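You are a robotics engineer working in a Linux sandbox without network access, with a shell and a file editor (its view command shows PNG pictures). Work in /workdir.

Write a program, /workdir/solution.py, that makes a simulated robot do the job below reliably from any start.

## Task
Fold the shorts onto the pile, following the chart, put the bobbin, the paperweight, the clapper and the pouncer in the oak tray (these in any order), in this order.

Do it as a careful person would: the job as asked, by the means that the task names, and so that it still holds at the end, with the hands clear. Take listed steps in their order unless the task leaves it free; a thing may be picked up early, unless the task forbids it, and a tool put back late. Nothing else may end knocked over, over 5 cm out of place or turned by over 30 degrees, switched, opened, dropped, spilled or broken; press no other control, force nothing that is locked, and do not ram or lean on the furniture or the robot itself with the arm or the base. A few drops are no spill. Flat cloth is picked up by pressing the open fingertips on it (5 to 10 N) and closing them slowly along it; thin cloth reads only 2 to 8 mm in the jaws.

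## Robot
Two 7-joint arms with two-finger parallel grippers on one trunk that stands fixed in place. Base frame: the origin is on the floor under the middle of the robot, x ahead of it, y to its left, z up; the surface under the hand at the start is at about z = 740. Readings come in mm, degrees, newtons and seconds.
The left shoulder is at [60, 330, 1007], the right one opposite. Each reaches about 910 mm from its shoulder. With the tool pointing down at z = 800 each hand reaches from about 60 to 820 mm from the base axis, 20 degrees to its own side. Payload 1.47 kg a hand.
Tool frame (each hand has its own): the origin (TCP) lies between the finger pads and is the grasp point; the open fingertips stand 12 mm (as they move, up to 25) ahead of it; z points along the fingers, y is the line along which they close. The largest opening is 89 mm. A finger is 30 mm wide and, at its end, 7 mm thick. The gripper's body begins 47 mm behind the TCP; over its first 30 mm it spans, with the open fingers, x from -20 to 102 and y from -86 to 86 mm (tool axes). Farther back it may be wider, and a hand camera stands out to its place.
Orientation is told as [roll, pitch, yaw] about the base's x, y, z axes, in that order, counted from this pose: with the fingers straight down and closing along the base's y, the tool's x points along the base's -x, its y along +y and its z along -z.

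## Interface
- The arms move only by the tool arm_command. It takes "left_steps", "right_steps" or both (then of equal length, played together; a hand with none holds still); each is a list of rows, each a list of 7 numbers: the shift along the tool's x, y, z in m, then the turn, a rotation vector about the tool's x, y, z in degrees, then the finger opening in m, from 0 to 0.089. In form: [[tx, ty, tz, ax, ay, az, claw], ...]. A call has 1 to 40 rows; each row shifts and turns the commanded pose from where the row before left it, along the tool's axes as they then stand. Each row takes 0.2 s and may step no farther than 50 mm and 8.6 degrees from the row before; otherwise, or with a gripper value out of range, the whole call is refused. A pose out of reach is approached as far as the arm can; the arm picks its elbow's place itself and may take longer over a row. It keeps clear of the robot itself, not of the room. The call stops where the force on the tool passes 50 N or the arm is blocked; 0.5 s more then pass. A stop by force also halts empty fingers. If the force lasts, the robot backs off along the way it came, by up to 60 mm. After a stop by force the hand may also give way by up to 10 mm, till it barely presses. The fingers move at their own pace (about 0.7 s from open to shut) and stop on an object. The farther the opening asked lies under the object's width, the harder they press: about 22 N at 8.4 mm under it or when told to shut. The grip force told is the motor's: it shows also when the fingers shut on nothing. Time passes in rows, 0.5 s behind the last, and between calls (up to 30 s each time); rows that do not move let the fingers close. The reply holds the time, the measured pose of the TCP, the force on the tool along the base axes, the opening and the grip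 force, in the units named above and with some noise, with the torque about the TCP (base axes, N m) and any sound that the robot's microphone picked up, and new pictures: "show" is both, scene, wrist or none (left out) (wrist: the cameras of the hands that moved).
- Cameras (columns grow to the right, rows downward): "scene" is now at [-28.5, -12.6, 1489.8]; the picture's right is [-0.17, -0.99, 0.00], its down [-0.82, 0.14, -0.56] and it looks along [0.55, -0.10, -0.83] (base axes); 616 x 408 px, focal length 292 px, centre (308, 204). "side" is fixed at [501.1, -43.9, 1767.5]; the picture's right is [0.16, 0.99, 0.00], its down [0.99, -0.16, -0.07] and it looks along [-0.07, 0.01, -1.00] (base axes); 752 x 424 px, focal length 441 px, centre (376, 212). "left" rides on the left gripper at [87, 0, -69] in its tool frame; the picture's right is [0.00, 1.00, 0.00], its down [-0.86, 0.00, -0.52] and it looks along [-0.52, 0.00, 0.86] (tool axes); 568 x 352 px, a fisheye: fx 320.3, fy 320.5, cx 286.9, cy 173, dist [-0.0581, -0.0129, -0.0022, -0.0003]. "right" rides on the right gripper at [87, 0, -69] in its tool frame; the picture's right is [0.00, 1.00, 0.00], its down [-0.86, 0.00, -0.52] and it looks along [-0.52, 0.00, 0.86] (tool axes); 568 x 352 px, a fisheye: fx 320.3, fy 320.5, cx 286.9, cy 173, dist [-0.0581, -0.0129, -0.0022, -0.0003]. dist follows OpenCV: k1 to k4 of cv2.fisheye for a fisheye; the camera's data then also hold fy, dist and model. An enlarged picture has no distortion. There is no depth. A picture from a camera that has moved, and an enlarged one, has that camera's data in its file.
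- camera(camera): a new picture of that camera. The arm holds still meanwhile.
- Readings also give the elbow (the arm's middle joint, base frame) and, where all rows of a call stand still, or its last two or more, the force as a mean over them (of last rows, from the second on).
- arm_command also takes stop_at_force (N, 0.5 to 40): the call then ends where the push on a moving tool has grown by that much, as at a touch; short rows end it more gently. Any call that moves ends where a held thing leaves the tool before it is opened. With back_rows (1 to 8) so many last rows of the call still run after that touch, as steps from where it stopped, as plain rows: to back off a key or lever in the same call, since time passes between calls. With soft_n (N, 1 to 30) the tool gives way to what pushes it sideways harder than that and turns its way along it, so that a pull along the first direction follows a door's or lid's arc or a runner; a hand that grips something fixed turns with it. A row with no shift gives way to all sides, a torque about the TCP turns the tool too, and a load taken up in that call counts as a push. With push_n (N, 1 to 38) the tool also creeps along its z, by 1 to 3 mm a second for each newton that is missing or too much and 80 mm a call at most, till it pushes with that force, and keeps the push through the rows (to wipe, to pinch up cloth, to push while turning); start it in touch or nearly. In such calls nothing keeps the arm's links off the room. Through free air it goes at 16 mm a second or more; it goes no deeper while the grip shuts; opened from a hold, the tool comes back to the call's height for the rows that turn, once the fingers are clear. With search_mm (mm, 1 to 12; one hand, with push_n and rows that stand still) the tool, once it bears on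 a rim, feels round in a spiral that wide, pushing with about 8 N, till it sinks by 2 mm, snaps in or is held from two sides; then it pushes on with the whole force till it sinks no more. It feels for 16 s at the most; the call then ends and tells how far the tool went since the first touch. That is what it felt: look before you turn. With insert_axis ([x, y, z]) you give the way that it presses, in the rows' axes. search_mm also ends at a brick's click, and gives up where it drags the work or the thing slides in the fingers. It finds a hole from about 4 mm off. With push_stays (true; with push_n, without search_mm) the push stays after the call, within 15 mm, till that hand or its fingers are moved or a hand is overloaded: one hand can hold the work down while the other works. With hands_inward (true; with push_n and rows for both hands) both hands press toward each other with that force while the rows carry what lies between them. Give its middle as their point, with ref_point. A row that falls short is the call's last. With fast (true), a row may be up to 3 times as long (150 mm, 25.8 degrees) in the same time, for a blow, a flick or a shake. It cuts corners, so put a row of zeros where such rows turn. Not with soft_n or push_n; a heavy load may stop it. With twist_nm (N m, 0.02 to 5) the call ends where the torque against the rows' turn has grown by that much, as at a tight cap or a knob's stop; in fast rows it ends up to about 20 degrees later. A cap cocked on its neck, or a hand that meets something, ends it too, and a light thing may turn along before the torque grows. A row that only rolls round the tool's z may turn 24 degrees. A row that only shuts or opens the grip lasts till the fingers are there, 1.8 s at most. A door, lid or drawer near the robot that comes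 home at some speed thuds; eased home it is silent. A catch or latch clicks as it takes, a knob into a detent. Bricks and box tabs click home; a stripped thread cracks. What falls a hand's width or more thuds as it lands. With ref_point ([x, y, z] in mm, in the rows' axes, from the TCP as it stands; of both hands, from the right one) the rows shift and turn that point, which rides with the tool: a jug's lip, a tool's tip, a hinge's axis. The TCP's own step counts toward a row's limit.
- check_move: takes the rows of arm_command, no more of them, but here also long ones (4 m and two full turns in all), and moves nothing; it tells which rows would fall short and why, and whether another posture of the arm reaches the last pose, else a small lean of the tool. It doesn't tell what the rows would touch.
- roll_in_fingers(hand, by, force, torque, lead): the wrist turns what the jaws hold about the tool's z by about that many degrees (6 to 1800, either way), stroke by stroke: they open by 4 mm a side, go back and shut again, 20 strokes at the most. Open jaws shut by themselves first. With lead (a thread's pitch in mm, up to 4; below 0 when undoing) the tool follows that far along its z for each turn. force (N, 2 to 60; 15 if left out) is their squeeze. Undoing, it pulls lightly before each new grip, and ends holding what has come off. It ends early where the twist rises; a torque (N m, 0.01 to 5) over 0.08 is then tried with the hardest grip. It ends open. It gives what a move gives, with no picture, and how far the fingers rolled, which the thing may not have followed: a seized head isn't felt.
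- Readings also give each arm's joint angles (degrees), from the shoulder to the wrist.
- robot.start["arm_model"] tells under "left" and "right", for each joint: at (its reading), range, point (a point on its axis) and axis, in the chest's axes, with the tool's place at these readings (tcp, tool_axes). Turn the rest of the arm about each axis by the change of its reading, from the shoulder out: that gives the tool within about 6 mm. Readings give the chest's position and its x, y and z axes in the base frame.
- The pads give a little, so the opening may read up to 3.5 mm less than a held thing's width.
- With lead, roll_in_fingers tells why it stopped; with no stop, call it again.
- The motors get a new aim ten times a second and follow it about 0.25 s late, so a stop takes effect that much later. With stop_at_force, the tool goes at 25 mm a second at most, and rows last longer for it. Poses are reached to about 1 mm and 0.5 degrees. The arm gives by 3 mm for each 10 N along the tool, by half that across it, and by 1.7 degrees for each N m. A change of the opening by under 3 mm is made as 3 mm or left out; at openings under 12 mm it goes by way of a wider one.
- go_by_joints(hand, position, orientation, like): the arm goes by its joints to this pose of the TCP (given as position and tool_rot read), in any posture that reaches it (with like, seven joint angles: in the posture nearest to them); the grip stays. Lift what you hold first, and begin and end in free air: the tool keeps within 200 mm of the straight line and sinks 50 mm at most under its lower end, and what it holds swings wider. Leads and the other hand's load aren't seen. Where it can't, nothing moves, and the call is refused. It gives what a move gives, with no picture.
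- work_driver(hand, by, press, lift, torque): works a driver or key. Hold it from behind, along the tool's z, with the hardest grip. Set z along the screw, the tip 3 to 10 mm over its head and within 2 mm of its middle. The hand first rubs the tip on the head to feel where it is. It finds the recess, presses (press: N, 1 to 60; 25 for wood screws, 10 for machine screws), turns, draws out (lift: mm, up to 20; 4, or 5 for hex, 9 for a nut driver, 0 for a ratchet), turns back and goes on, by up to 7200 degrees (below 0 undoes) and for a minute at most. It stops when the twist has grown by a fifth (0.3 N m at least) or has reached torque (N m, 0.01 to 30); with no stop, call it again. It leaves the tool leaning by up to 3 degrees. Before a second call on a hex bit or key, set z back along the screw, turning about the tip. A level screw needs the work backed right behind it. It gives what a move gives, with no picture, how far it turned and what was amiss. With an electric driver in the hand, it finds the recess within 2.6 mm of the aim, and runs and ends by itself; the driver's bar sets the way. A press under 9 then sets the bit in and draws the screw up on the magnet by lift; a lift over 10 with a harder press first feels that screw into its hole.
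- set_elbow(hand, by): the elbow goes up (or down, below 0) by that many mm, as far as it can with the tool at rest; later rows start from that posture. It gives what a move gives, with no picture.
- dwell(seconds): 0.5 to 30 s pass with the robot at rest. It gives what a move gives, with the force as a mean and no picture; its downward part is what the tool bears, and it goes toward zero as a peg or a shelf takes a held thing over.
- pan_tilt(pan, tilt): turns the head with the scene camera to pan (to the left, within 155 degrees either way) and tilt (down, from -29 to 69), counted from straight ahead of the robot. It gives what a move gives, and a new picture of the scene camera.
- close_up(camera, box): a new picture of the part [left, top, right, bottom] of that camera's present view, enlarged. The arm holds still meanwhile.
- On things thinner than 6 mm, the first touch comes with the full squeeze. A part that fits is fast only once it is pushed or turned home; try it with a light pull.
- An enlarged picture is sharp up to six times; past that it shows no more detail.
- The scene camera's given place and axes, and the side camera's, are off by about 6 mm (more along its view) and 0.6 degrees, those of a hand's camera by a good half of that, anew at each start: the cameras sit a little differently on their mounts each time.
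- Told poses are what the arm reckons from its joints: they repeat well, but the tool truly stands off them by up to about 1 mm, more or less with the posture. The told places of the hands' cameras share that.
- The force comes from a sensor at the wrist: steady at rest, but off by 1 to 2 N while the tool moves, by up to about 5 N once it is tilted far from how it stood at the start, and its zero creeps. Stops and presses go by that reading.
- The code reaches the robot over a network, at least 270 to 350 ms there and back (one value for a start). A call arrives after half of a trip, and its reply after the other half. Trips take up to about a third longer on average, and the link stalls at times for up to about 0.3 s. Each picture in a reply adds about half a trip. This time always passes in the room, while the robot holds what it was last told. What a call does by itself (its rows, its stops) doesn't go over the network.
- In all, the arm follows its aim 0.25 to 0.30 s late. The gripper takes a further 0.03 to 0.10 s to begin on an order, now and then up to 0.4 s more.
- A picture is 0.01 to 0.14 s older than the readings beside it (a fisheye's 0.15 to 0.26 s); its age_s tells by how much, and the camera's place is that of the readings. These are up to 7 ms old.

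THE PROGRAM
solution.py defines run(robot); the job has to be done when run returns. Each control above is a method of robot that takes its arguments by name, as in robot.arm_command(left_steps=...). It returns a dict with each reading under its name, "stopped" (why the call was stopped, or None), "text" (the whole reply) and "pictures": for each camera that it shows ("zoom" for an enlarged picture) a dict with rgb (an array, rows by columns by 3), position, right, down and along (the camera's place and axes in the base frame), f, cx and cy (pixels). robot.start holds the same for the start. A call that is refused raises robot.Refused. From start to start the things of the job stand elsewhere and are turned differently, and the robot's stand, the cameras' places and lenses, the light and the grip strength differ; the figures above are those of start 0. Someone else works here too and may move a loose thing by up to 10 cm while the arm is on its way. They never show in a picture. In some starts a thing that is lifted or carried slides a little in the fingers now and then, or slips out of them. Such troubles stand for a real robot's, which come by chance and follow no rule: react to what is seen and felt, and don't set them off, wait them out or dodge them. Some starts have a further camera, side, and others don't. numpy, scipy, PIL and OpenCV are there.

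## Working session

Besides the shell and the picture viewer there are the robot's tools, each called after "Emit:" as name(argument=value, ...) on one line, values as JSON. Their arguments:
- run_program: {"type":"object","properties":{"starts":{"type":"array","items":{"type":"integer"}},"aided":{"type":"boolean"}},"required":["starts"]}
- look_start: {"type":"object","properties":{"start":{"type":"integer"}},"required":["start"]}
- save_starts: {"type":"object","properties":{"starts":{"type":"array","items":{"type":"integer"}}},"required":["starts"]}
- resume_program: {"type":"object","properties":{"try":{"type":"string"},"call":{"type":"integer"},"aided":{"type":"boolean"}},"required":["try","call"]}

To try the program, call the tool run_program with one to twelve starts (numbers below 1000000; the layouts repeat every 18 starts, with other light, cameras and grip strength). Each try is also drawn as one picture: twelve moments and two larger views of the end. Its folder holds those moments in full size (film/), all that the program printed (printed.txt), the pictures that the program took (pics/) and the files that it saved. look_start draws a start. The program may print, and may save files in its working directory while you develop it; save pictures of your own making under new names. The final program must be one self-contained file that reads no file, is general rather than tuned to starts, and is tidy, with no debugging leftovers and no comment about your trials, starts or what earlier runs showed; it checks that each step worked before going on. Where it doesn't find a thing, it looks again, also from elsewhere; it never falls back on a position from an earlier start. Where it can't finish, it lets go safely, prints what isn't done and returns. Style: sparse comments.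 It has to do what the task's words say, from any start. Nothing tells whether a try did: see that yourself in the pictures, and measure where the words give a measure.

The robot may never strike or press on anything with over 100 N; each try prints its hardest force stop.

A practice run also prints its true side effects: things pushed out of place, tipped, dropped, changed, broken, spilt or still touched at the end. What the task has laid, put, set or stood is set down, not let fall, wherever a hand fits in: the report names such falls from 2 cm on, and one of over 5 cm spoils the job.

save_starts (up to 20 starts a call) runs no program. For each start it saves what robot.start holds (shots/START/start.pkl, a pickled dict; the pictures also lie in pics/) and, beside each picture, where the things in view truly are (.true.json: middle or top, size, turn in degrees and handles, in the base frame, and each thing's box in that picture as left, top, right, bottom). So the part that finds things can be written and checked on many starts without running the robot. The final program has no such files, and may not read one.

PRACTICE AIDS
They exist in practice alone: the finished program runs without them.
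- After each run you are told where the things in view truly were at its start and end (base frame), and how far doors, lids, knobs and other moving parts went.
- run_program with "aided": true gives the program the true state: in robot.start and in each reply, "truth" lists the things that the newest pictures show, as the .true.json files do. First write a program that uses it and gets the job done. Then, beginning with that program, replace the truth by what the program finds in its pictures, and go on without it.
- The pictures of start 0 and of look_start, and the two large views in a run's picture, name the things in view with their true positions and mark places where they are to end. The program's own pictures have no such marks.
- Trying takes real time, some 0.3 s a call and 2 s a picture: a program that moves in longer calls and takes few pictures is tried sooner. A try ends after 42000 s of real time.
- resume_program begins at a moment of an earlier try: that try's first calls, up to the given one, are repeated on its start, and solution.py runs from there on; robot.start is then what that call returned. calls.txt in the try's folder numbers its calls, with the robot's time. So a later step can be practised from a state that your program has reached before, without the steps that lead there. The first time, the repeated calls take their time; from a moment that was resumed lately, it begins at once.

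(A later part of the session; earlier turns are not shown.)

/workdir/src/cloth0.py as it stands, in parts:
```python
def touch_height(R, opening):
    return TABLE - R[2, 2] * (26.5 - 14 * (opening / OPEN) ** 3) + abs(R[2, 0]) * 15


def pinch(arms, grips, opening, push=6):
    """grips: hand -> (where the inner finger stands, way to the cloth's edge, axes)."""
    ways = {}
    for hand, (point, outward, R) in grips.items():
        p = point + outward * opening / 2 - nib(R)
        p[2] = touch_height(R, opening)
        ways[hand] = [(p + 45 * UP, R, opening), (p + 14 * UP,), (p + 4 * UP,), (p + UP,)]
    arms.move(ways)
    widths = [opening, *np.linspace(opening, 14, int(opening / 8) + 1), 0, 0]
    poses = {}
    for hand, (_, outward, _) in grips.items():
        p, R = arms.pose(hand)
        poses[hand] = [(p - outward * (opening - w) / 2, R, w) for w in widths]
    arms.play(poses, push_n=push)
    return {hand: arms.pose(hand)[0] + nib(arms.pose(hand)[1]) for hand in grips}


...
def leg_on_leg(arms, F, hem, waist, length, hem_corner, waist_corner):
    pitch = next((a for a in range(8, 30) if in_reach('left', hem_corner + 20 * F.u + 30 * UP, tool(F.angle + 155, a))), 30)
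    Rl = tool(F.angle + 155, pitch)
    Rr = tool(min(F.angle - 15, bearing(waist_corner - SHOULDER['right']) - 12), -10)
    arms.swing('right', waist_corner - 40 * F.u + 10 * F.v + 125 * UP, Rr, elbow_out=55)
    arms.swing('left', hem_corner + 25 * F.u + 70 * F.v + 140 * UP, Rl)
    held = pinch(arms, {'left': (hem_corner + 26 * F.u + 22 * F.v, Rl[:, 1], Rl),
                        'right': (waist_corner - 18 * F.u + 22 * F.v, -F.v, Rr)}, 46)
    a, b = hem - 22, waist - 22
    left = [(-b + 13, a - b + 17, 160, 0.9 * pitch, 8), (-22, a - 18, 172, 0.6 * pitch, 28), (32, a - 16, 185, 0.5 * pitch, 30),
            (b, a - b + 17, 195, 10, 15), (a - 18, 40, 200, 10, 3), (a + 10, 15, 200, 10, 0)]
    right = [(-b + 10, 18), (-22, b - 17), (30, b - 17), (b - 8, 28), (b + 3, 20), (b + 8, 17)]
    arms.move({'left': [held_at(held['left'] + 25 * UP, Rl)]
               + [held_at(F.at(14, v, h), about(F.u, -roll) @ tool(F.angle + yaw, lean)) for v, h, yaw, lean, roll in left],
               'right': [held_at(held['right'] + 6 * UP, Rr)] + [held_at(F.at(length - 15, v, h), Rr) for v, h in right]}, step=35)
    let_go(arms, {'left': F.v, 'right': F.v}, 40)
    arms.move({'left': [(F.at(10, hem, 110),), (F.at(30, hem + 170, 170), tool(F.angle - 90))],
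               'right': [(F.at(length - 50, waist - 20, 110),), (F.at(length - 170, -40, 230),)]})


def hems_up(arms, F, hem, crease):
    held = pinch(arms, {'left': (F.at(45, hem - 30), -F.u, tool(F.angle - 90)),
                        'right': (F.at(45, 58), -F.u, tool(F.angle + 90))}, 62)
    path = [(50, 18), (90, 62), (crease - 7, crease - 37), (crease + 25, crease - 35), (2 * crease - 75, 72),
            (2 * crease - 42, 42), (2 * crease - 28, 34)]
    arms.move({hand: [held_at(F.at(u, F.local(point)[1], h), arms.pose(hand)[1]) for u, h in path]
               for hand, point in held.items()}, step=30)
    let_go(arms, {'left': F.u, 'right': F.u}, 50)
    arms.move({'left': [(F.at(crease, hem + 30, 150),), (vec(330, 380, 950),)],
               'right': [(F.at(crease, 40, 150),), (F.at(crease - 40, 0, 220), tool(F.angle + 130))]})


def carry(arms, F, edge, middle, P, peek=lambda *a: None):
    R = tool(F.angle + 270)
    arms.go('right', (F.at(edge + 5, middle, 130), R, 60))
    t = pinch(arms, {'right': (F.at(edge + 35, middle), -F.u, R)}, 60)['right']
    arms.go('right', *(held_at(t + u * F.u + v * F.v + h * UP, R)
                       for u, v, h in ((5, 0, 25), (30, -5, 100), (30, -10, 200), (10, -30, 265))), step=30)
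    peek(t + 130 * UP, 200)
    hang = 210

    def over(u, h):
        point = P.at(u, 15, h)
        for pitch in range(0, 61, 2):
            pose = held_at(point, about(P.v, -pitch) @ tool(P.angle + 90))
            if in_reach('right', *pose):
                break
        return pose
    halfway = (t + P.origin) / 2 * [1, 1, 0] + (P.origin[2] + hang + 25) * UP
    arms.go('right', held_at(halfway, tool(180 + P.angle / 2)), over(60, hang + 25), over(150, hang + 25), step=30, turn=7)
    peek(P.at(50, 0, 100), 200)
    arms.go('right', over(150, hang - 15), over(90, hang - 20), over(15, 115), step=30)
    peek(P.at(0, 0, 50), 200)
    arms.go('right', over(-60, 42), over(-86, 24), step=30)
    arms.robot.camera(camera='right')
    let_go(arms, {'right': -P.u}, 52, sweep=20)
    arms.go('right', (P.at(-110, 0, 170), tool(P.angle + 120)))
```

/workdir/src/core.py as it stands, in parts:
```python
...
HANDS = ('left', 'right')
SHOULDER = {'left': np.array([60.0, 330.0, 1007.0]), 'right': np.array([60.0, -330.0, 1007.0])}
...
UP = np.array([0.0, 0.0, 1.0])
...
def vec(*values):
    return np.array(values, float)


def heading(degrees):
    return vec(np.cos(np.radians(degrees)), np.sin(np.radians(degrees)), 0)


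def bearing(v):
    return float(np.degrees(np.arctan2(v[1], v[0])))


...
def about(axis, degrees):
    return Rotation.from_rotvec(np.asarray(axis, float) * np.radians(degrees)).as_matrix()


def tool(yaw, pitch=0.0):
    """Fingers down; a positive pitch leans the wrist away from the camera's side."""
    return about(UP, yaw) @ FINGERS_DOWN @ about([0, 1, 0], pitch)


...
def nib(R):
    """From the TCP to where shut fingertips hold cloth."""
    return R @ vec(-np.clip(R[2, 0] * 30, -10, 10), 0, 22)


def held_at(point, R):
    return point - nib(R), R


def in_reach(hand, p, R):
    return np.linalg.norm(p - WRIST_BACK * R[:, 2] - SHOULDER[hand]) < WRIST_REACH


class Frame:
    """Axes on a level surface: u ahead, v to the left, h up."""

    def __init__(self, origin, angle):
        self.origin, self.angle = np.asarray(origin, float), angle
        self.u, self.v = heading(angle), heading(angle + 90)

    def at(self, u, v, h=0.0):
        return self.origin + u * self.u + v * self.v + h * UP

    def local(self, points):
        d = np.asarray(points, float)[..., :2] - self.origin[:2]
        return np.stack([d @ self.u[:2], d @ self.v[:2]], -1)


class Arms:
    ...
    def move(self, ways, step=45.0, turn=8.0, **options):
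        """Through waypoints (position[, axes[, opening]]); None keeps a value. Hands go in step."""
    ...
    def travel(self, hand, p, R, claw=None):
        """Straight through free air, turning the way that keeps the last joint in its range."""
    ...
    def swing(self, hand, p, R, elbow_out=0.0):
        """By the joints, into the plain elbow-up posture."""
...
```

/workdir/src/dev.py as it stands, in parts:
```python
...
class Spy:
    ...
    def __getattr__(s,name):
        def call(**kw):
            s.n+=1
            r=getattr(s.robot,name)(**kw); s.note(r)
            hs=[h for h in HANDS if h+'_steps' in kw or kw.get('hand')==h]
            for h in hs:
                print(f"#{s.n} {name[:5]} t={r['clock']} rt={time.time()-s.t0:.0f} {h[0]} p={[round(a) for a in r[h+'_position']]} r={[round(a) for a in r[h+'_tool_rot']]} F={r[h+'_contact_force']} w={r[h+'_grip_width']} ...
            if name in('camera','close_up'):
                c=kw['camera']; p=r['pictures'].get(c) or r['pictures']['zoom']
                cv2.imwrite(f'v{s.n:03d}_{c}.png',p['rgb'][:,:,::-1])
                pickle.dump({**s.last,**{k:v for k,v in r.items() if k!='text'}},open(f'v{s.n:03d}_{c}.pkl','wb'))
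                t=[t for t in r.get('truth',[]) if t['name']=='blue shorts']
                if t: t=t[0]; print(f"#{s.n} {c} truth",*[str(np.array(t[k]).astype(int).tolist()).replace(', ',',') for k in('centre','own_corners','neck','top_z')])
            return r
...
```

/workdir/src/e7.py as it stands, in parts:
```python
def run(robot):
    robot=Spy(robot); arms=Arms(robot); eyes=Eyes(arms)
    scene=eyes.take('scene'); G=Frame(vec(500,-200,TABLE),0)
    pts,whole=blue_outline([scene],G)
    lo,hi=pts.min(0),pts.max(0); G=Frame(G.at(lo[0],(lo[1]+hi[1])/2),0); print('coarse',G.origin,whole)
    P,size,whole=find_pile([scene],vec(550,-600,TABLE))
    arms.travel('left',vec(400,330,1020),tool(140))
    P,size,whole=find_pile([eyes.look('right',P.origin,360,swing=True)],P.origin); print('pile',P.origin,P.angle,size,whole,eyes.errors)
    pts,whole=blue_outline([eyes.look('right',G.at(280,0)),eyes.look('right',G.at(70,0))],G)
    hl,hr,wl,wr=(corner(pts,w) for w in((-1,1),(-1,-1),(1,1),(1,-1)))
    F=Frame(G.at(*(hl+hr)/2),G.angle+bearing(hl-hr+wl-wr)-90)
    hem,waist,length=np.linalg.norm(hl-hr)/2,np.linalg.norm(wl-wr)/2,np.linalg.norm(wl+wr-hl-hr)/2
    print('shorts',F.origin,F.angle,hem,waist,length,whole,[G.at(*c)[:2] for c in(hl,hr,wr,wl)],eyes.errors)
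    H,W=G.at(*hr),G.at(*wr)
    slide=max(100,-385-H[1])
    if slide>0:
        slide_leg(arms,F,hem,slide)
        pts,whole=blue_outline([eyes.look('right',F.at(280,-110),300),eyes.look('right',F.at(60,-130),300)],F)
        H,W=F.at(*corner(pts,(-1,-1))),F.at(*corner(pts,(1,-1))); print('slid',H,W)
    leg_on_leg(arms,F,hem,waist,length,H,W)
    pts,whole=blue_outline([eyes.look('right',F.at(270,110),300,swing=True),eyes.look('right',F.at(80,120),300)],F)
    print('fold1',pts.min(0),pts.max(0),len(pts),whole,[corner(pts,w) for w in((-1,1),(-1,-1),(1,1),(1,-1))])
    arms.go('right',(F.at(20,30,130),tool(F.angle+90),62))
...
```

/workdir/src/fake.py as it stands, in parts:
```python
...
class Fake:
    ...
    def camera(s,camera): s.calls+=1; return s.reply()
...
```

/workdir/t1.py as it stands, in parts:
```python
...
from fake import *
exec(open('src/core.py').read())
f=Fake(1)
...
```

View /workdir/view/s.png

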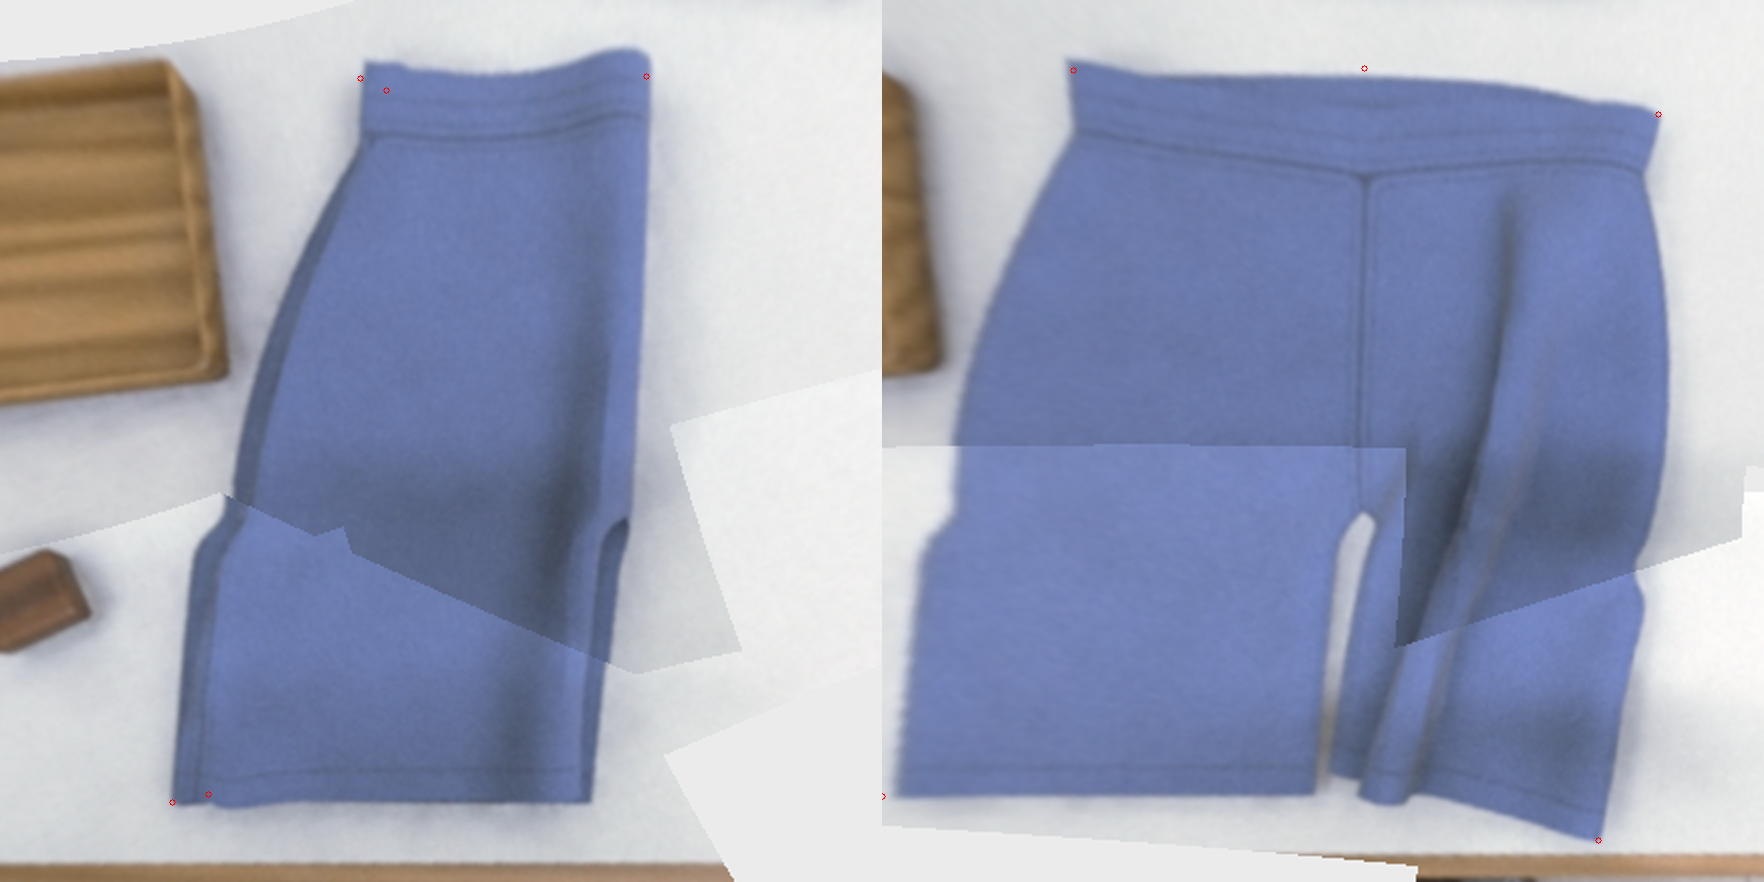

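```bash
cd /workdir && python3 - <<'E'
s=open('src/core.py').read()
s=s.replace('''class Frame:''','''def leaned(hand, point, R):
    """The pose that holds at this point, leaning toward the shoulder no more than the reach asks."""
    axis = heading(bearing(point - SHOULDER[hand]) - 90)
    poses = [held_at(point, about(axis, lean) @ R) for lean in range(0, 61)]
    return next((pose for pose in poses if in_reach(hand, *pose)), poses[-1])


class Frame:''')
open('src/core.py','w').write(s)
s=open('src/cloth0.py').read()
s=s.replace('''def pinch(arms, grips, opening, push=6):
    """grips: hand -> (where the inner finger stands, way to the cloth's edge, axes)."""
    ways = {}
    for hand, (point, outward, R) in grips.items():
        p = point + outward * opening / 2 - nib(R)
        p[2] = touch_height(R, opening)
''','''def pinch(arms, grips, opening, toe=0.0, push=6):
    """grips: hand -> (where the inner finger stands, way to the cloth's edge, axes); toe lowers the outer finger."""
    ways = {}
    for hand, (point, outward, R) in grips.items():
        R = about(np.cross(UP, outward), toe) @ R
        p = point + outward * opening / 2 - nib(R)
        p[2] = touch_height(R, opening) + np.sin(np.radians(toe)) * opening / 2
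''')
s=s.replace("""    arms.swing('left', hem_corner + 25 * F.u + 70 * F.v + 140 * UP, Rl)
""","""    arms.travel('left', hem_corner + 25 * F.u + 170 * F.v + 110 * UP, Rl)
""")
a=s.index("def hems_up"); b=s.index("def carry")
s=s[:a]+'''def hems_up(arms, F, hem, crease):
    axes = {'left': tool(F.angle - 90), 'right': tool(F.angle + 90)}
    held = pinch(arms, {'left': (F.at(45, hem - 30), -F.u, axes['left']),
                        'right': (F.at(45, 58), -F.u, axes['right'])}, 62, toe=4)
    end = 2 * crease - 28

    def ways(path):
        return {hand: [(*leaned(hand, F.at(u, F.local(point)[1], h), axes[hand]), claw) for u, h, claw in path]
                for hand, point in held.items()}
    arms.move(ways([(50, 18, 0), (90, 62, 0), (crease - 7, crease - 37, 0), (crease + 25, crease - 35, 0),
                    (end - 47, 72, 0), (end - 14, 42, 0), (end, 34, 0)]), step=30)
    for h in HANDS: arms.robot.camera(camera=h)
    arms.move(ways([(end, 35, 44), (end + 1, 37, 44), (end + 4, 38, 44), (end + 25, 42, 44), (end + 45, 55, 44),
                    (end + 45, 95, 44), (end + 10, 150, 44)]))
    for h in HANDS: arms.robot.camera(camera=h)
    arms.move({'left': [(F.at(crease + 60, hem + 30, 190),), (vec(400, 350, 1000), tool(200))],
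               'right': [(F.at(crease + 60, 40, 190),), (F.at(crease, 30, 220), tool(F.angle + 160))]})


'''+s[b:]
open('src/cloth0.py','w').write(s)
s=open('src/e7.py').read()
s=s.replace("slide=max(100,-385-H[1])","slide=max(100,np.interp(H[0],(250,350),(-360,-392))-H[1])")
s=s.replace("arms.travel('left',vec(400,330,1020),tool(140))","arms.travel('left',vec(400,330,1020),tool(140)); import os; print(os.getcwd(),os.cpu_count())")
open('src/e7.py','w').write(s)
s=open('src/dev.py').read()
s=s.replace("            if name in('camera','close_up'):","            if name=='arm_command' and r['stopped']: raise SystemExit('stopped')\n            if name in('camera','close_up'):")
open('src/dev.py','w').write(s)
E
cat src/core.py src/eyes.py src/cloth0.py src/dev.py src/e7.py > solution.py; time python3 tf.py 1 2 6 15 9 4
```

```text
1 [ 253. -250.] t 110 calls 56 gap 149 18 J7 167 []
2 [ 403. -250.] t 110 calls 56 gap 141 20 J7 157 []
6 [ 303. -100.] t 113 calls 56 gap 152 31 J7 158 []
15 [ 303. -300.] t 110 calls 56 gap 152 29 J7 173 []
9 [ 403. -250.] t 110 calls 56 gap 141 20 J7 149 [(55, 'right', 7, 20, [539.0, -804.0, 1071.0], [-42.0, 56.0, -18.0, 17.0, 16.0, 107.0, -58.0])]
4 [ 403. -250.] t 112 calls 56 gap 141 20 J7 149 []
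real	0m5.032s
user	0m5.122s
sys	0m0.092s
```

Emit:
run_program(starts=[1,2,6,15,9,4], aided=true)

```text
start 1: the program ran to its end; ended at 121 s after 56 calls; force stops 0; side effects: none; picture: runs/012_start1/film.png
truly, at the start (base frame, mm): blue shorts middle [434.0, -250.0, 743.0], its own corners (two of the hem, then the upper outer ends) [[253.0, -10.0, 748.0], [253.0, -490.0, 748.0], [617.0, -398.0, 748.0], [616.0, -105.0, 752.0]], the middle of its top edge [617.0, -250.0, 742.0], 100% lying open; bobbin middle [446.0, 242.0, 760.0], turned -55.0 degrees; hem tray top [539.0, 93.0, 744.0], turned -95.0 degrees; paperweight middle [258.0, 30.0, 758.0], turned -90.0 degrees; clapper middle [298.0, 309.0, 756.0], turned 156.0 degrees; pouncer middle [391.0, 156.0, 753.0], turned -107.0 degrees; oak tray middle [539.0, 93.0, 752.0], turned -95.0 degrees; folding chart middle [767.0, -268.0, 873.0], turned -78.0 degrees
truly, at the end (base frame, mm): blue shorts middle [497.0, -590.0, 783.0], its own corners (two of the hem, then the upper outer ends) [[498.0, -732.0, 773.0], [646.0, -477.0, 746.0], [529.0, -480.0, 741.0], [561.0, -634.0, 771.0]], the middle of its top edge [573.0, -526.0, 794.0], 36% lying open; bobbin middle [446.0, 242.0, 760.0], turned -55.0 degrees; hem tray top [539.0, 93.0, 744.0], turned -95.0 degrees; paperweight middle [258.0, 30.0, 758.0], turned -90.0 degrees; clapper middle [298.0, 309.0, 756.0], turned 156.0 degrees; pouncer middle [391.0, 156.0, 753.0], turned -107.0 degrees; folded grey shorts middle [472.0, -652.0, 763.0], turned -73.0 degrees; folded grey shorts middle [464.0, -644.0, 747.0], turned -76.0 degrees; oak tray middle [539.0, 93.0, 752.0], turned -95.0 degrees
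-0.3] w=43.5 g=0.0 q=[-34,-29,26,136,13,71,3]  
#37 arm_c t=84.1 rt=490 r p=[396,-220,960] r=[0,0,160] F=[0.7,0.0,-0.1] w=44.5 g=0.1 q=[-3,-23,19,139,8,62,30]  
#38 arm_c t=86.4 rt=495 r p=[417,-169,959] r=[0,25,-156] F=[-0.2,0.6,-0.2] w=89.0 g=0.0 q=[12,-31,12,155,12,30,-8]  
#39 right truth [464,-222,747] [[547,-18,760],[242,-359,743],[584,-396,743],[618,-106,751]] [615,-250,742] 778
fold2 [  20. -138.] [360. 231.] [233.5  41.3] 70202 False
edge [160. 100.]
#40 arm_c t=89.8 rt=505 r p=[421,-136,870] r=[0,0,-90] F=[-0.2,-0.2,-0.2] w=60.2 g=0.0 q=[23,-3,4,138,0,45,-62]  
#41 arm_c t=91.6 rt=517 r p=[422,-137,764] r=[0,0,-90] F=[0.1,-0.5,3.7] w=60.5 g=0.7 q=[23,12,4,141,-2,26,-60]  
#42 arm_c t=95.2 rt=586 r p=[452,-135,769] r=[0,0,-90] F=[-2.9,0.1,7.6] w=6.4 g=19.1 q=[22,14,4,135,-1,29,-62]  
#43 arm_c t=98.3 rt=638 r p=[462,-165,1032] r=[0,0,-90] F=[0.1,0.0,-1.5] w=5.8 g=17.3 q=[18,-8,3,115,0,73,-68]  
#44 scene truth [451,-190,873] [[482,-61,896],[294,-184,742],[569,-244,741],[487,-147,822]] [448,-202,786] 1029
#45 arm_c t=105.2 rt=726 r p=[611,-593,1029] r=[0,0,104] F=[0.2,0.3,-1.3] w=5.8 g=18.0 q=[-14,29,-16,68,7,83,45]  
#46 scene truth [600,-558,869] [[600,-695,890],[641,-468,742],[516,-489,741],[576,-612,821]] [640,-515,790] 1025
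#47 arm_c t=108.5 rt=792 r p=[479,-628,908] r=[0,0,104] F=[0.1,0.2,-0.4] w=5.8 g=17.0 q=[-16,12,-19,112,5,56,36]  
#48 scene truth [550,-583,799] [[500,-716,772],[641,-468,742],[520,-481,741],[576,-609,764]] [626,-539,755] 905
#49 arm_c t=111.0 rt=860 r p=[383,-653,817] r=[0,0,104] F=[0.8,0.3,0.1] w=5.8 g=17.0 q=[-22,12,-22,130,7,38,25]  
#50 right truth [496,-589,784] [[499,-731,774],[646,-477,746],[529,-480,741],[561,-634,771]] [570,-525,795] 814
#51 arm_c t=113.4 rt=956 r p=[364,-657,863] r=[0,0,104] F=[0.1,-0.1,0.0] w=51.8 g=0.1 q=[-22,4,-24,130,2,45,26]  
#52 arm_c t=115.1 rt=961 r p=[364,-673,941] r=[0,0,134] F=[0.5,0.0,0.0] w=51.8 g=0.0 q=[-23,0,-24,122,0,58,-2]  
#53 arm_c t=117.2 rt=968 r p=[387,-582,1007] r=[0,30,142] F=[0.4,0.1,0.0] w=89.0 g=0.0 q=[-23,-33,-13,151,-14,32,10]  
#54 right truth [497,-590,783] [[498,-732,773],[646,-477,746],[529,-480,741],[561,-634,771]] [573,-526,794] 816
laid [-111. -106.] [185. 179.] (array([42.4, 33.3]), 24.01079750061035, array([364.9, 205. ])) True
#55 arm_c t=120.4 rt=980 r p=[350,-780,1069] r=[0,0,-170] F=[-0.2,-0.1,-0.5] w=89.0 g=0.0 q=[-18,15,-45,85,11,83,-74]  
#56 scene truth [497,-590,783] [[498,-732,773],[646,-477,746],[529,-480,741],[561,-634,771]] [573,-526,794] 816

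start 2: the program ran to its end; ended at 122 s after 56 calls; force stops 0; side effects: none; picture: runs/012_start2/film.png
truly, at the start (base frame, mm): blue shorts middle [584.0, -250.0, 743.0], its own corners (two of the hem, then the upper outer ends) [[403.0, -10.0, 748.0], [403.0, -490.0, 748.0], [767.0, -397.0, 748.0], [766.0, -105.0, 752.0]], the middle of its top edge [767.0, -250.0, 742.0], 100% lying open; bobbin middle [426.0, 171.0, 760.0], turned 2.0 degrees; hem tray top [678.0, 69.0, 744.0], turned -83.0 degrees; paperweight middle [584.0, 249.0, 758.0], turned 89.0 degrees; clapper middle [453.0, 265.0, 756.0], turned 145.0 degrees; pouncer middle [501.0, 56.0, 753.0], turned 24.0 degrees; oak tray middle [678.0, 69.0, 752.0], turned -83.0 degrees
truly, at the end (base frame, mm): blue shorts middle [585.0, -640.0, 784.0], its own corners (two of the hem, then the upper outer ends) [[573.0, -731.0, 772.0], [633.0, -731.0, 777.0], [707.0, -688.0, 768.0], [718.0, -685.0, 785.0]], the middle of its top edge [721.0, -547.0, 778.0], 32% lying open; bobbin middle [426.0, 171.0, 760.0], turned 2.0 degrees; hem tray top [679.0, 75.0, 744.0], turned -84.0 degrees; paperweight middle [584.0, 249.0, 758.0], turned 89.0 degrees; clapper middle [453.0, 265.0, 756.0], turned 145.0 degrees; pouncer middle [501.0, 56.0, 753.0], turned 24.0 degrees; folded grey shorts middle [594.0, -663.0, 763.0], turned -87.0 degrees; folded grey shorts middle [591.0, -665.0, 747.0], turned -89.0 degrees
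] w=44.4 g=0.0 q=[-10,-26,5,136,2,69,13]  
#37 arm_c t=84.2 rt=677 r p=[548,-221,960] r=[0,0,160] F=[0.7,0.0,-0.1] w=44.4 g=0.1 q=[-15,6,28,110,-3,63,35]  
#38 arm_c t=86.8 rt=682 r p=[504,-182,950] r=[0,40,-161] F=[0.3,-0.1,0.0] w=88.9 g=0.0 q=[10,-15,12,155,21,0,-16]  
#39 right truth [650,-142,751] [[676,-25,780],[709,-29,754],[759,-110,764],[766,-101,748]] [767,-243,751] 780
fold2 [153.   7.] [372. 237.] [251.2 112.3] 42787 True
edge [153. 100.]
#40 arm_c t=90.6 rt=689 r p=[567,-137,870] r=[0,0,-90] F=[0.4,-0.2,0.0] w=60.1 g=0.1 q=[19,19,2,107,-1,52,-68]  
#41 arm_c t=92.5 rt=700 r p=[569,-136,768] r=[1,0,-90] F=[1.0,-0.6,5.4] w=61.2 g=1.2 q=[18,30,2,111,-1,37,-68]  
#42 arm_c t=95.5 rt=758 r p=[597,-134,775] r=[0,0,-90] F=[-1.7,1.9,7.4] w=9.2 g=19.9 q=[17,33,2,103,-1,42,-69]  
#43 arm_c t=98.8 rt=839 r p=[606,-166,1036] r=[0,0,-90] F=[0.1,-0.1,-1.0] w=8.4 g=18.0 q=[14,18,3,81,-1,79,-72]  
#44 scene truth [606,-167,928] [[637,-73,904],[623,-72,877],[646,-119,815],[616,-116,803]] [580,-238,792] 1030
#45 arm_c t=106.1 rt=1066 r p=[734,-636,1025] r=[-24,0,92] F=[0.2,-0.1,-1.2] w=6.8 g=15.0 q=[-15,42,-22,56,30,64,49]  
#46 scene truth [753,-633,918] [[706,-717,890],[727,-725,862],[742,-677,797],[775,-686,799]] [789,-553,788] 1023
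#47 arm_c t=109.2 rt=1118 r p=[609,-640,908] r=[0,0,92] F=[0.1,-0.3,-0.9] w=6.8 g=15.1 q=[-8,38,-30,77,19,69,47]  
#48 scene truth [638,-636,814] [[578,-728,774],[638,-729,772],[710,-682,743],[739,-680,748]] [725,-545,742] 903
#49 arm_c t=111.7 rt=1172 r p=[509,-644,818] r=[0,0,92] F=[1.5,-0.4,0.9] w=7.3 g=14.7 q=[-6,29,-31,108,20,47,39]  
#50 right truth [586,-640,785] [[573,-731,772],[633,-731,777],[706,-688,768],[717,-685,786]] [720,-547,779] 815
#51 arm_c t=114.3 rt=1220 r p=[488,-644,862] r=[0,0,92] F=[0.0,-0.1,0.9] w=52.4 g=0.0 q=[-4,21,-34,111,16,51,40]  
#52 arm_c t=115.9 rt=1223 r p=[486,-660,941] r=[0,0,122] F=[0.1,0.5,0.3] w=52.4 g=0.0 q=[-8,16,-32,103,10,63,13]  
#53 arm_c t=118.0 rt=1228 r p=[457,-572,1001] r=[0,42,149] F=[0.1,-0.2,-0.1] w=88.9 g=0.1 q=[-10,-24,-25,151,-35,10,26]  
#54 right truth [585,-640,784] [[573,-731,772],[633,-731,777],[707,-688,768],[718,-685,785]] [721,-547,778] 806
laid [-108. -101.] [141. 116.] (array([15.7,  5.2]), -1.6365814208984375, array([246. , 217.7])) True
#55 arm_c t=121.2 rt=1238 r p=[448,-762,1071] r=[0,0,-170] F=[-0.4,0.2,0.7] w=88.9 g=0.1 q=[-9,33,-61,69,29,92,-74]  
#56 scene truth [585,-640,784] [[573,-731,772],[633,-731,777],[707,-688,768],[718,-685,785]] [721,-547,778] 806

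start 6: the program ran to its end; ended at 121 s after 56 calls; force stops 0; side effects: none; picture: runs/012_start6/film.png
truly, at the start (base frame, mm): blue shorts middle [484.0, -100.0, 743.0], its own corners (two of the hem, then the upper outer ends) [[303.0, 140.0, 748.0], [303.0, -340.0, 748.0], [667.0, -248.0, 748.0], [666.0, 45.0, 752.0]], the middle of its top edge [667.0, -100.0, 742.0], 100% lying open; bobbin middle [385.0, 346.0, 760.0], turned -13.0 degrees; hem tray top [636.0, 224.0, 744.0], turned 13.0 degrees; paperweight middle [486.0, 402.0, 758.0], turned -41.0 degrees; clapper middle [315.0, 399.0, 756.0], turned 79.0 degrees; pouncer middle [443.0, 270.0, 753.0], turned 169.0 degrees; oak tray middle [636.0, 224.0, 752.0], turned 13.0 degrees
truly, at the end (base frame, mm): blue shorts middle [477.0, -476.0, 784.0], its own corners (two of the hem, then the upper outer ends) [[457.0, -568.0, 772.0], [507.0, -575.0, 772.0], [604.0, -520.0, 770.0], [612.0, -510.0, 784.0]], the middle of its top edge [607.0, -377.0, 772.0], 33% lying open; bobbin middle [385.0, 346.0, 760.0], turned -13.0 degrees; hem tray top [636.0, 225.0, 744.0], turned 13.0 degrees; paperweight middle [486.0, 402.0, 758.0], turned -41.0 degrees; clapper middle [315.0, 399.0, 756.0], turned 79.0 degrees; pouncer middle [443.0, 270.0, 753.0], turned 169.0 degrees; folded grey shorts middle [490.0, -506.0, 763.0], turned -81.0 degrees; oak tray middle [636.0, 225.0, 752.0], turned 13.0 degrees; folded grey shorts middle [487.0, -503.0, 747.0], turned -84.0 degrees
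=[0.5,-0.5,-0.4] w=43.9 g=0.1 q=[-43,-32,33,136,18,73,0]  
#37 arm_c t=85.4 rt=667 r p=[448,-46,961] r=[0,0,160] F=[0.0,-0.4,0.2] w=44.4 g=0.0 q=[-8,3,45,115,-2,62,57]  
#38 arm_c t=88.0 rt=671 r p=[429,-48,950] r=[0,40,-142] F=[-0.1,-0.1,1.2] w=88.8 g=0.0 q=[26,-16,16,155,25,1,-19]  
#39 right truth [547,21,751] [[570,123,790],[596,132,781],[658,67,758],[664,59,745]] [668,-74,759] 791
fold2 [147.  -5.] [371. 232.] [248.5 101.4] 44194 True
edge [147. 100.]
#40 arm_c t=91.4 rt=678 r p=[461,40,870] r=[0,0,-90] F=[0.3,0.0,0.1] w=60.0 g=0.0 q=[28,20,15,107,-6,52,-42]  
#41 arm_c t=93.2 rt=688 r p=[461,40,767] r=[0,0,-90] F=[1.0,-1.5,5.8] w=60.8 g=1.6 q=[30,31,13,110,-10,38,-39]  
#42 arm_c t=96.3 rt=736 r p=[488,42,772] r=[0,0,-90] F=[-2.8,-0.3,6.7] w=8.4 g=23.9 q=[28,34,13,104,-10,42,-42]  
#43 arm_c t=99.3 rt=800 r p=[498,10,1034] r=[0,0,-90] F=[0.5,0.0,-1.5] w=7.2 g=20.6 q=[24,15,16,86,-4,78,-49]  
#44 scene truth [493,-2,927] [[542,95,919],[517,109,886],[502,48,806],[482,42,801]] [471,-81,791] 1035
#45 arm_c t=106.6 rt=1033 r p=[639,-467,1030] r=[0,0,97] F=[0.7,-0.4,-1.2] w=6.5 g=18.8 q=[-5,24,-10,74,4,81,67]  
#46 scene truth [635,-457,921] [[584,-539,914],[605,-556,879],[622,-509,802],[641,-502,795]] [640,-386,781] 1030
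#47 arm_c t=109.7 rt=1079 r p=[504,-483,907] r=[0,0,96] F=[0.4,-0.1,-0.6] w=6.5 g=18.4 q=[-6,3,-12,123,1,53,63]  
#48 scene truth [532,-466,816] [[463,-562,788],[510,-570,772],[609,-512,745],[634,-500,746]] [616,-375,741] 907
#49 arm_c t=112.2 rt=1122 r p=[404,-496,817] r=[0,0,96] F=[0.9,-0.1,0.4] w=6.5 g=19.3 q=[-9,-1,-15,146,-1,34,58]  
#50 right truth [478,-475,785] [[457,-568,772],[507,-575,772],[603,-521,771],[612,-510,785]] [607,-377,773] 833
#51 arm_c t=114.4 rt=1161 r p=[384,-498,863] r=[0,0,96] F=[-0.1,-0.4,-0.3] w=51.6 g=0.1 q=[-11,-11,-16,147,-4,43,59]  
#52 arm_c t=116.2 rt=1165 r p=[382,-514,940] r=[0,0,127] F=[0.3,0.0,-0.3] w=51.6 g=0.0 q=[-8,-18,-19,138,-6,58,29]  
#53 arm_c t=118.2 rt=1169 r p=[417,-471,1012] r=[0,24,158] F=[-0.2,-0.6,-0.2] w=88.8 g=0.2 q=[-1,-37,-17,149,-17,44,13]  
#54 right truth [477,-476,784] [[457,-568,772],[507,-575,772],[604,-520,770],[612,-510,784]] [607,-377,772] 823
laid [-119.  -94.] [137. 138.] (array([ 2.7, 16.4]), -5.815620422363281, array([251.7, 226.8])) False
#55 arm_c t=120.7 rt=1176 r p=[353,-617,1072] r=[0,0,-170] F=[0.5,-0.2,-0.1] w=88.8 g=0.0 q=[6,-19,-43,113,-13,81,-42]  
#56 scene truth [477,-476,784] [[457,-568,772],[507,-575,772],[604,-520,770],[612,-510,784]] [607,-377,772] 823

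start 15: the program crashed; ended at 55 s after 22 calls; force stops 0; side effects: none; picture: runs/012_start15/film.png
truly, at the start (base frame, mm): blue shorts middle [484.0, -300.0, 743.0], its own corners (two of the hem, then the upper outer ends) [[303.0, -60.0, 748.0], [303.0, -540.0, 748.0], [667.0, -448.0, 748.0], [666.0, -155.0, 752.0]], the middle of its top edge [667.0, -300.0, 742.0], 100% lying open; bobbin middle [400.0, 245.0, 760.0], turned 10.0 degrees; hem tray top [581.0, 76.0, 744.0], turned -92.0 degrees; paperweight middle [421.0, 136.0, 758.0], turned 8.0 degrees; clapper middle [344.0, 58.0, 756.0], turned 87.0 degrees; pouncer middle [410.0, -30.0, 753.0], turned -77.0 degrees; oak tray middle [581.0, 76.0, 752.0], turned -92.0 degrees; folding chart middle [801.0, -224.0, 873.0], turned -85.0 degrees
truly, at the end (base frame, mm): blue shorts middle [483.0, -186.0, 746.0], its own corners (two of the hem, then the upper outer ends) [[303.0, -55.0, 742.0], [306.0, -66.0, 752.0], [655.0, -158.0, 765.0], [666.0, -149.0, 747.0]], the middle of its top edge [665.0, -287.0, 758.0], 50% lying open; bobbin middle [400.0, 245.0, 760.0], turned 10.0 degrees; hem tray top [581.0, 76.0, 744.0], turned -92.0 degrees; paperweight middle [421.0, 136.0, 758.0], turned 8.0 degrees; clapper middle [344.0, 58.0, 756.0], turned 87.0 degrees; pouncer middle [410.0, -30.0, 753.0], turned -77.0 degrees; oak tray middle [581.0, 76.0, 752.0], turned -92.0 degrees; folding chart middle [801.0, -224.0, 873.0], turned -85.0 degrees; folded grey shorts middle [457.0, -725.0, 763.0], turned -101.0 degrees; folded grey shorts middle [457.0, -712.0, 747.0], turned -104.0 degrees
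9 arm_c t=19.3 rt=68 r p=[350,-457,765] r=[0,0,90] F=[-0.8,0.0,2.4] w=55.2 g=0.0 q=[-43,-1,19,160,1,22,65]  
#10 arm_c t=20.5 rt=99 r p=[350,-457,765] r=[0,0,90] F=[-1.1,0.1,2.9] w=55.6 g=0.0 q=[-43,-1,19,160,1,22,65]  
#11 arm_c t=23.1 rt=175 r p=[350,-296,818] r=[0,0,90] F=[-0.2,-0.1,0.2] w=55.2 g=0.1 q=[-21,-20,31,162,18,36,83]  
#12 arm_c t=26.4 rt=185 r p=[482,-394,935] r=[0,31,172] F=[-0.5,-0.2,0.0] w=88.8 g=0.0 q=[-8,-21,0,157,0,13,0]  
#13 right truth [477,-262,747] [[303,-59,746],[286,-370,749],[616,-442,743],[666,-156,752]] [661,-301,742] 778
#14 arm_c t=28.9 rt=193 r p=[346,-424,960] r=[0,8,162] F=[0.4,-0.5,-0.2] w=88.8 g=0.1 q=[-15,-41,-2,155,-1,58,1]  
#15 right truth [477,-262,747] [[303,-59,746],[286,-370,749],[616,-442,743],[666,-156,752]] [661,-301,742] 778
slid [ 287.3 -368.8  740. ] [ 626.1 -438.7  740. ]
#16 go_by t=33.7 rt=207 r p=[586,-428,865] r=[0,-10,-23] F=[0.3,0.2,-0.1] w=88.8 g=0.1 q=[-55,20,48,119,-26,39,-148]  
#17 arm_c t=37.7 rt=217 l p=[314,-200,852] r=[0,14,155] F=[0.5,0.7,0.0] w=88.8 g=0.0 q=[39,26,30,108,-34,42,65]  
#18 arm_c t=40.3 rt=232 l p=[305,-369,768] r=[0,14,155] F=[-0.3,-0.2,0.3] w=46.0 g=0.3 q=[60,66,26,52,-41,58,65]  
#18 arm_c t=40.3 rt=232 r p=[610,-440,769] r=[0,-10,-23] F=[0.2,-0.1,0.7] w=46.0 g=0.2 q=[-45,35,35,114,-41,32,-139]  
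#19 arm_c t=43.5 rt=297 l p=[315,-350,769] r=[1,14,155] F=[-1.0,-2.0,5.7] w=7.5 g=21.3 q=[56,62,27,61,-41,55,66]  
#19 arm_c t=43.5 rt=297 r p=[612,-419,769] r=[0,-10,-23] F=[1.0,-1.5,6.5] w=2.9 g=27.7 q=[-42,34,35,114,-41,31,-136]  
#20 arm_c t=49.8 rt=414 l p=[319,-70,776] r=[0,11,-160] F=[1.8,-2.6,5.3] w=3.2 g=28.4 q=[-2,43,67,123,-65,57,125]  
#20 arm_c t=49.8 rt=414 r p=[652,-166,776] r=[0,-10,-23] F=[-0.4,-0.7,2.5] w=2.9 g=27.7 q=[-18,47,44,96,-52,49,-108]  
#21 arm_c t=51.7 rt=442 l p=[319,-60,818] r=[0,10,-160] F=[0.1,0.5,-0.2] w=40.0 g=0.1 q=[-9,38,74,125,-59,59,120]  
#21 arm_c t=51.7 rt=442 r p=[652,-158,820] r=[0,-10,-23] F=[0.0,0.3,-0.3] w=39.6 g=0.0 q=[-20,44,48,95,-49,54,-109]  
#22 arm_c t=55.2 rt=450 l p=[325,83,907] r=[2,1,-99] F=[0.5,0.5,-0.4] w=40.0 g=0.1 q=[-66,39,116,141,-40,64,157] stopped in row 11 (left hand): the arm was blocked (forearm on something outside); the commanded pose is now the measured one 
#22 arm_c t=55.2 rt=450 r p=[513,-318,953] r=[0,-10,-22] F=[0.4,0.2,-0.2] w=39.6 g=0.0 q=[-105,22,114,129,-31,54,-131] stopped in row 11 (left hand): the arm was blocked (forearm on something outside); the commanded pose is now the measured one 
stopped

start 9: the program ran to its end; ended at 126 s after 56 calls; force stops 0; side effects: none; picture: runs/012_start9/film.png
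truly, at the start (base frame, mm): blue shorts middle [584.0, -250.0, 743.0], its own corners (two of the hem, then the upper outer ends) [[403.0, -10.0, 748.0], [403.0, -490.0, 748.0], [767.0, -397.0, 748.0], [766.0, -105.0, 752.0]], the middle of its top edge [767.0, -250.0, 742.0], 100% lying open; bobbin middle [615.0, 217.0, 760.0], turned 84.0 degrees; hem tray top [758.0, 95.0, 744.0], turned -101.0 degrees; paperweight middle [543.0, 128.0, 758.0], turned -93.0 degrees; clapper middle [431.0, 162.0, 756.0], turned 104.0 degrees; pouncer middle [498.0, 23.0, 753.0], turned -18.0 degrees
truly, at the end (base frame, mm): blue shorts middle [602.0, -659.0, 783.0], its own corners (two of the hem, then the upper outer ends) [[630.0, -747.0, 771.0], [694.0, -738.0, 779.0], [733.0, -663.0, 769.0], [736.0, -646.0, 785.0]], the middle of its top edge [691.0, -524.0, 776.0], 32% lying open; bobbin middle [615.0, 217.0, 760.0], turned 84.0 degrees; hem tray top [758.0, 95.0, 744.0], turned -101.0 degrees; paperweight middle [543.0, 128.0, 758.0], turned -93.0 degrees; clapper middle [431.0, 162.0, 756.0], turned 104.0 degrees; pouncer middle [498.0, 23.0, 753.0], turned -18.0 degrees; folded grey shorts middle [624.0, -669.0, 763.0], turned -62.0 degrees; folded grey shorts middle [608.0, -655.0, 747.0], turned -65.0 degrees
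28,110,-3,63,35]  
#38 arm_c t=88.4 rt=680 r p=[504,-179,950] r=[0,41,-161] F=[-0.6,-0.3,0.0] w=88.9 g=0.1 q=[11,-15,12,155,22,-1,-18]  
#39 right truth [655,-134,750] [[696,-16,765],[716,-2,745],[763,-105,767],[766,-100,747]] [767,-238,754] 776
fold2 [157.  11.] [368. 244.] [253.8 117.2] 41246 True
edge [158. 100.]
#40 arm_c t=92.3 rt=687 r p=[573,-133,870] r=[0,0,-90] F=[-0.2,-0.6,0.2] w=60.1 g=0.0 q=[19,21,1,105,0,53,-68]  
#41 arm_c t=94.1 rt=699 r p=[575,-132,767] r=[1,0,-90] F=[0.6,-1.7,5.7] w=60.8 g=1.3 q=[19,31,1,110,-1,37,-67]  
#42 arm_c t=97.2 rt=771 r p=[603,-130,773] r=[0,0,-90] F=[-3.2,0.7,6.2] w=7.5 g=24.8 q=[18,34,2,102,-1,42,-68]  
#43 arm_c t=100.3 rt=857 r p=[612,-163,1034] r=[0,0,-90] F=[0.1,-0.2,-1.5] w=7.3 g=23.5 q=[14,20,3,79,0,80,-72]  
#44 scene truth [611,-159,932] [[650,-55,910],[611,-51,870],[651,-109,822],[614,-114,814]] [585,-231,801] 1034
#45 arm_c t=107.7 rt=1085 r p=[741,-581,1028] r=[-28,0,116] F=[0.0,0.2,-1.3] w=6.8 g=23.0 q=[-15,41,-20,57,38,69,24]  
#46 scene truth [758,-576,927] [[727,-666,890],[782,-675,859],[787,-617,814],[813,-601,815]] [734,-499,799] 1026
#47 arm_c t=111.5 rt=1151 r p=[629,-637,908] r=[0,0,117] F=[0.2,-0.4,-0.2] w=6.8 g=22.3 q=[-9,41,-28,71,19,71,24]  
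#48 scene truth [653,-629,818] [[628,-745,777],[703,-721,772],[742,-645,743],[760,-622,747]] [691,-517,741] 907
#49 arm_c t=115.1 rt=1231 r p=[538,-682,817] r=[0,0,116] F=[0.6,0.1,1.1] w=6.8 g=22.1 q=[-12,37,-29,95,21,53,13]  
#50 right truth [603,-657,784] [[630,-747,771],[693,-737,780],[733,-663,769],[736,-646,786]] [691,-524,776] 824
#51 arm_c t=117.7 rt=1279 r p=[519,-690,862] r=[0,0,116] F=[-0.2,0.0,0.2] w=52.0 g=0.0 q=[-10,32,-33,96,20,57,12]  
#52 arm_c t=119.4 rt=1283 r p=[523,-706,942] r=[0,0,146] F=[-0.1,-0.3,0.4] w=52.0 g=0.1 q=[-16,28,-29,86,14,68,-14]  
#53 arm_c t=121.5 rt=1287 r p=[482,-576,1000] r=[0,42,150] F=[-0.1,-0.7,-0.1] w=88.9 g=0.0 q=[-15,-18,-18,149,-24,7,18]  
#54 right truth [602,-659,783] [[630,-747,771],[694,-738,779],[733,-663,769],[736,-646,785]] [691,-524,776] 809
laid [-115. -110.] [132. 113.] (array([ 7.2, -1.7]), -2.8155517578125, array([242.1, 223.5])) True
#55 arm_c t=125.8 rt=1299 r p=[528,-796,1066] r=[1,3,-173] F=[0.0,-0.4,0.4] w=88.9 g=0.0 q=[-38,54,-37,21,33,105,-58]  ['right hand out of reach, approached as far as the arm can: row 8 (row 8: the arm is stretched; short by 19.0 mm and 4.0 degrees)']
#56 scene truth [602,-659,783] [[630,-747,771],[694,-738,779],[733,-663,769],[736,-646,785]] [691,-524,776] 809

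start 4: the program ran to its end; ended at 122 s after 56 calls; force stops 0; side effects: none; picture: runs/012_start4/film.png
truly, at the start (base frame, mm): blue shorts middle [584.0, -250.0, 743.0], its own corners (two of the hem, then the upper outer ends) [[403.0, -10.0, 748.0], [403.0, -490.0, 748.0], [767.0, -397.0, 748.0], [766.0, -105.0, 752.0]], the middle of its top edge [767.0, -250.0, 742.0], 100% lying open; bobbin middle [463.0, 47.0, 760.0], turned -86.0 degrees; hem tray top [742.0, 126.0, 744.0], turned -79.0 degrees; paperweight middle [511.0, 117.0, 758.0], turned 116.0 degrees; clapper middle [550.0, 228.0, 756.0], turned -106.0 degrees; pouncer middle [555.0, 22.0, 753.0], turned -65.0 degrees
truly, at the end (base frame, mm): blue shorts middle [698.0, -639.0, 783.0], its own corners (two of the hem, then the upper outer ends) [[654.0, -673.0, 772.0], [690.0, -725.0, 772.0], [774.0, -743.0, 772.0], [786.0, -740.0, 787.0]], the middle of its top edge [856.0, -629.0, 777.0], 31% lying open; bobbin middle [463.0, 47.0, 760.0], turned -86.0 degrees; hem tray top [742.0, 126.0, 744.0], turned -79.0 degrees; paperweight middle [511.0, 117.0, 758.0], turned 116.0 degrees; clapper middle [550.0, 228.0, 756.0], turned -106.0 degrees; pouncer middle [555.0, 22.0, 753.0], turned -65.0 degrees; folded grey shorts middle [706.0, -669.0, 763.0], turned -120.0 degrees; folded grey shorts middle [717.0, -648.0, 747.0], turned -123.0 degrees
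] F=[-0.4,0.0,-0.3] w=43.5 g=0.0 q=[9,-27,-11,137,-5,69,21]  
#37 arm_c t=82.8 rt=675 r p=[546,-221,960] r=[0,0,160] F=[0.0,-0.3,-0.4] w=43.9 g=0.0 q=[-30,7,45,111,-6,63,37]  
#38 arm_c t=85.4 rt=679 r p=[503,-183,950] r=[0,40,-161] F=[0.2,-0.5,0.1] w=88.7 g=0.0 q=[4,-15,19,154,32,0,-25]  
#39 right truth [654,-139,750] [[688,-18,766],[716,-17,745],[760,-111,764],[766,-103,748]] [766,-243,752] 775
fold2 [158.   8.] [369. 238.] [253.4 113.7] 41189 True
edge [158. 100.]
#40 arm_c t=89.1 rt=686 r p=[569,-136,870] r=[0,0,-90] F=[0.2,-0.5,-0.1] w=59.8 g=0.1 q=[5,20,16,107,-7,52,-64]  
#41 arm_c t=91.0 rt=697 r p=[572,-136,767] r=[0,0,-90] F=[0.3,-1.8,5.3] w=60.9 g=1.6 q=[7,31,14,110,-11,38,-60]  
#42 arm_c t=94.0 rt=760 r p=[600,-134,774] r=[0,0,-90] F=[-3.0,0.6,6.8] w=9.9 g=23.9 q=[7,35,14,102,-11,43,-62]  
#43 arm_c t=97.0 rt=827 r p=[609,-166,1034] r=[0,0,-90] F=[-0.1,-0.6,-2.0] w=8.5 g=20.8 q=[3,20,16,80,-5,80,-69]  
#44 scene truth [607,-168,933] [[647,-70,901],[624,-73,868],[644,-132,819],[612,-131,810]] [566,-245,808] 1033
#45 arm_c t=105.3 rt=1077 r p=[826,-718,1024] r=[-46,0,59] F=[0.2,0.0,-0.6] w=7.1 g=17.8 q=[-18,61,-22,37,20,38,89]  
#46 scene truth [849,-728,927] [[776,-732,878],[786,-764,851],[853,-786,819],[879,-799,822]] [896,-665,803] 1022
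#47 arm_c t=108.3 rt=1125 r p=[721,-655,905] r=[-14,0,59] F=[-0.1,-0.2,-0.8] w=7.1 g=17.4 q=[-13,49,-21,61,17,57,86]  
#48 scene truth [753,-671,817] [[666,-674,772],[710,-722,773],[795,-745,741],[830,-754,747]] [865,-637,751] 903
#49 arm_c t=111.0 rt=1177 r p=[638,-604,818] r=[0,0,59] F=[1.2,-0.9,0.0] w=7.1 g=17.2 q=[-9,44,-21,80,17,58,86]  
#50 right truth [698,-639,784] [[654,-673,772],[690,-725,772],[774,-743,772],[786,-739,788]] [855,-629,778] 816
#51 arm_c t=113.4 rt=1221 r p=[621,-594,862] r=[0,0,59] F=[0.1,-0.4,-0.3] w=52.4 g=0.0 q=[-7,37,-23,85,15,60,87]  
#52 arm_c t=115.2 rt=1225 r p=[610,-605,941] r=[0,0,89] F=[-0.3,-0.1,-0.5] w=52.4 g=0.0 q=[-12,31,-19,80,10,70,58]  
#53 arm_c t=118.5 rt=1232 r p=[560,-587,1000] r=[0,42,153] F=[-0.4,-0.1,0.0] w=88.7 g=0.2 q=[-4,-4,-23,135,-7,6,6]  
#54 right truth [698,-639,783] [[654,-673,772],[690,-725,772],[774,-743,772],[786,-740,787]] [856,-629,777] 810
laid [-116.  -98.] [122. 112.] (array([3., 7.]), 0.0, array([238., 210.])) True
#55 arm_c t=121.4 rt=1241 r p=[525,-670,1071] r=[0,0,-170] F=[0.2,0.2,0.0] w=88.7 g=0.1 q=[-13,23,-32,72,12,87,-53]  
#56 scene truth [698,-639,783] [[654,-673,772],[690,-725,772],[774,-743,772],[786,-740,787]] [856,-629,777] 810
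```

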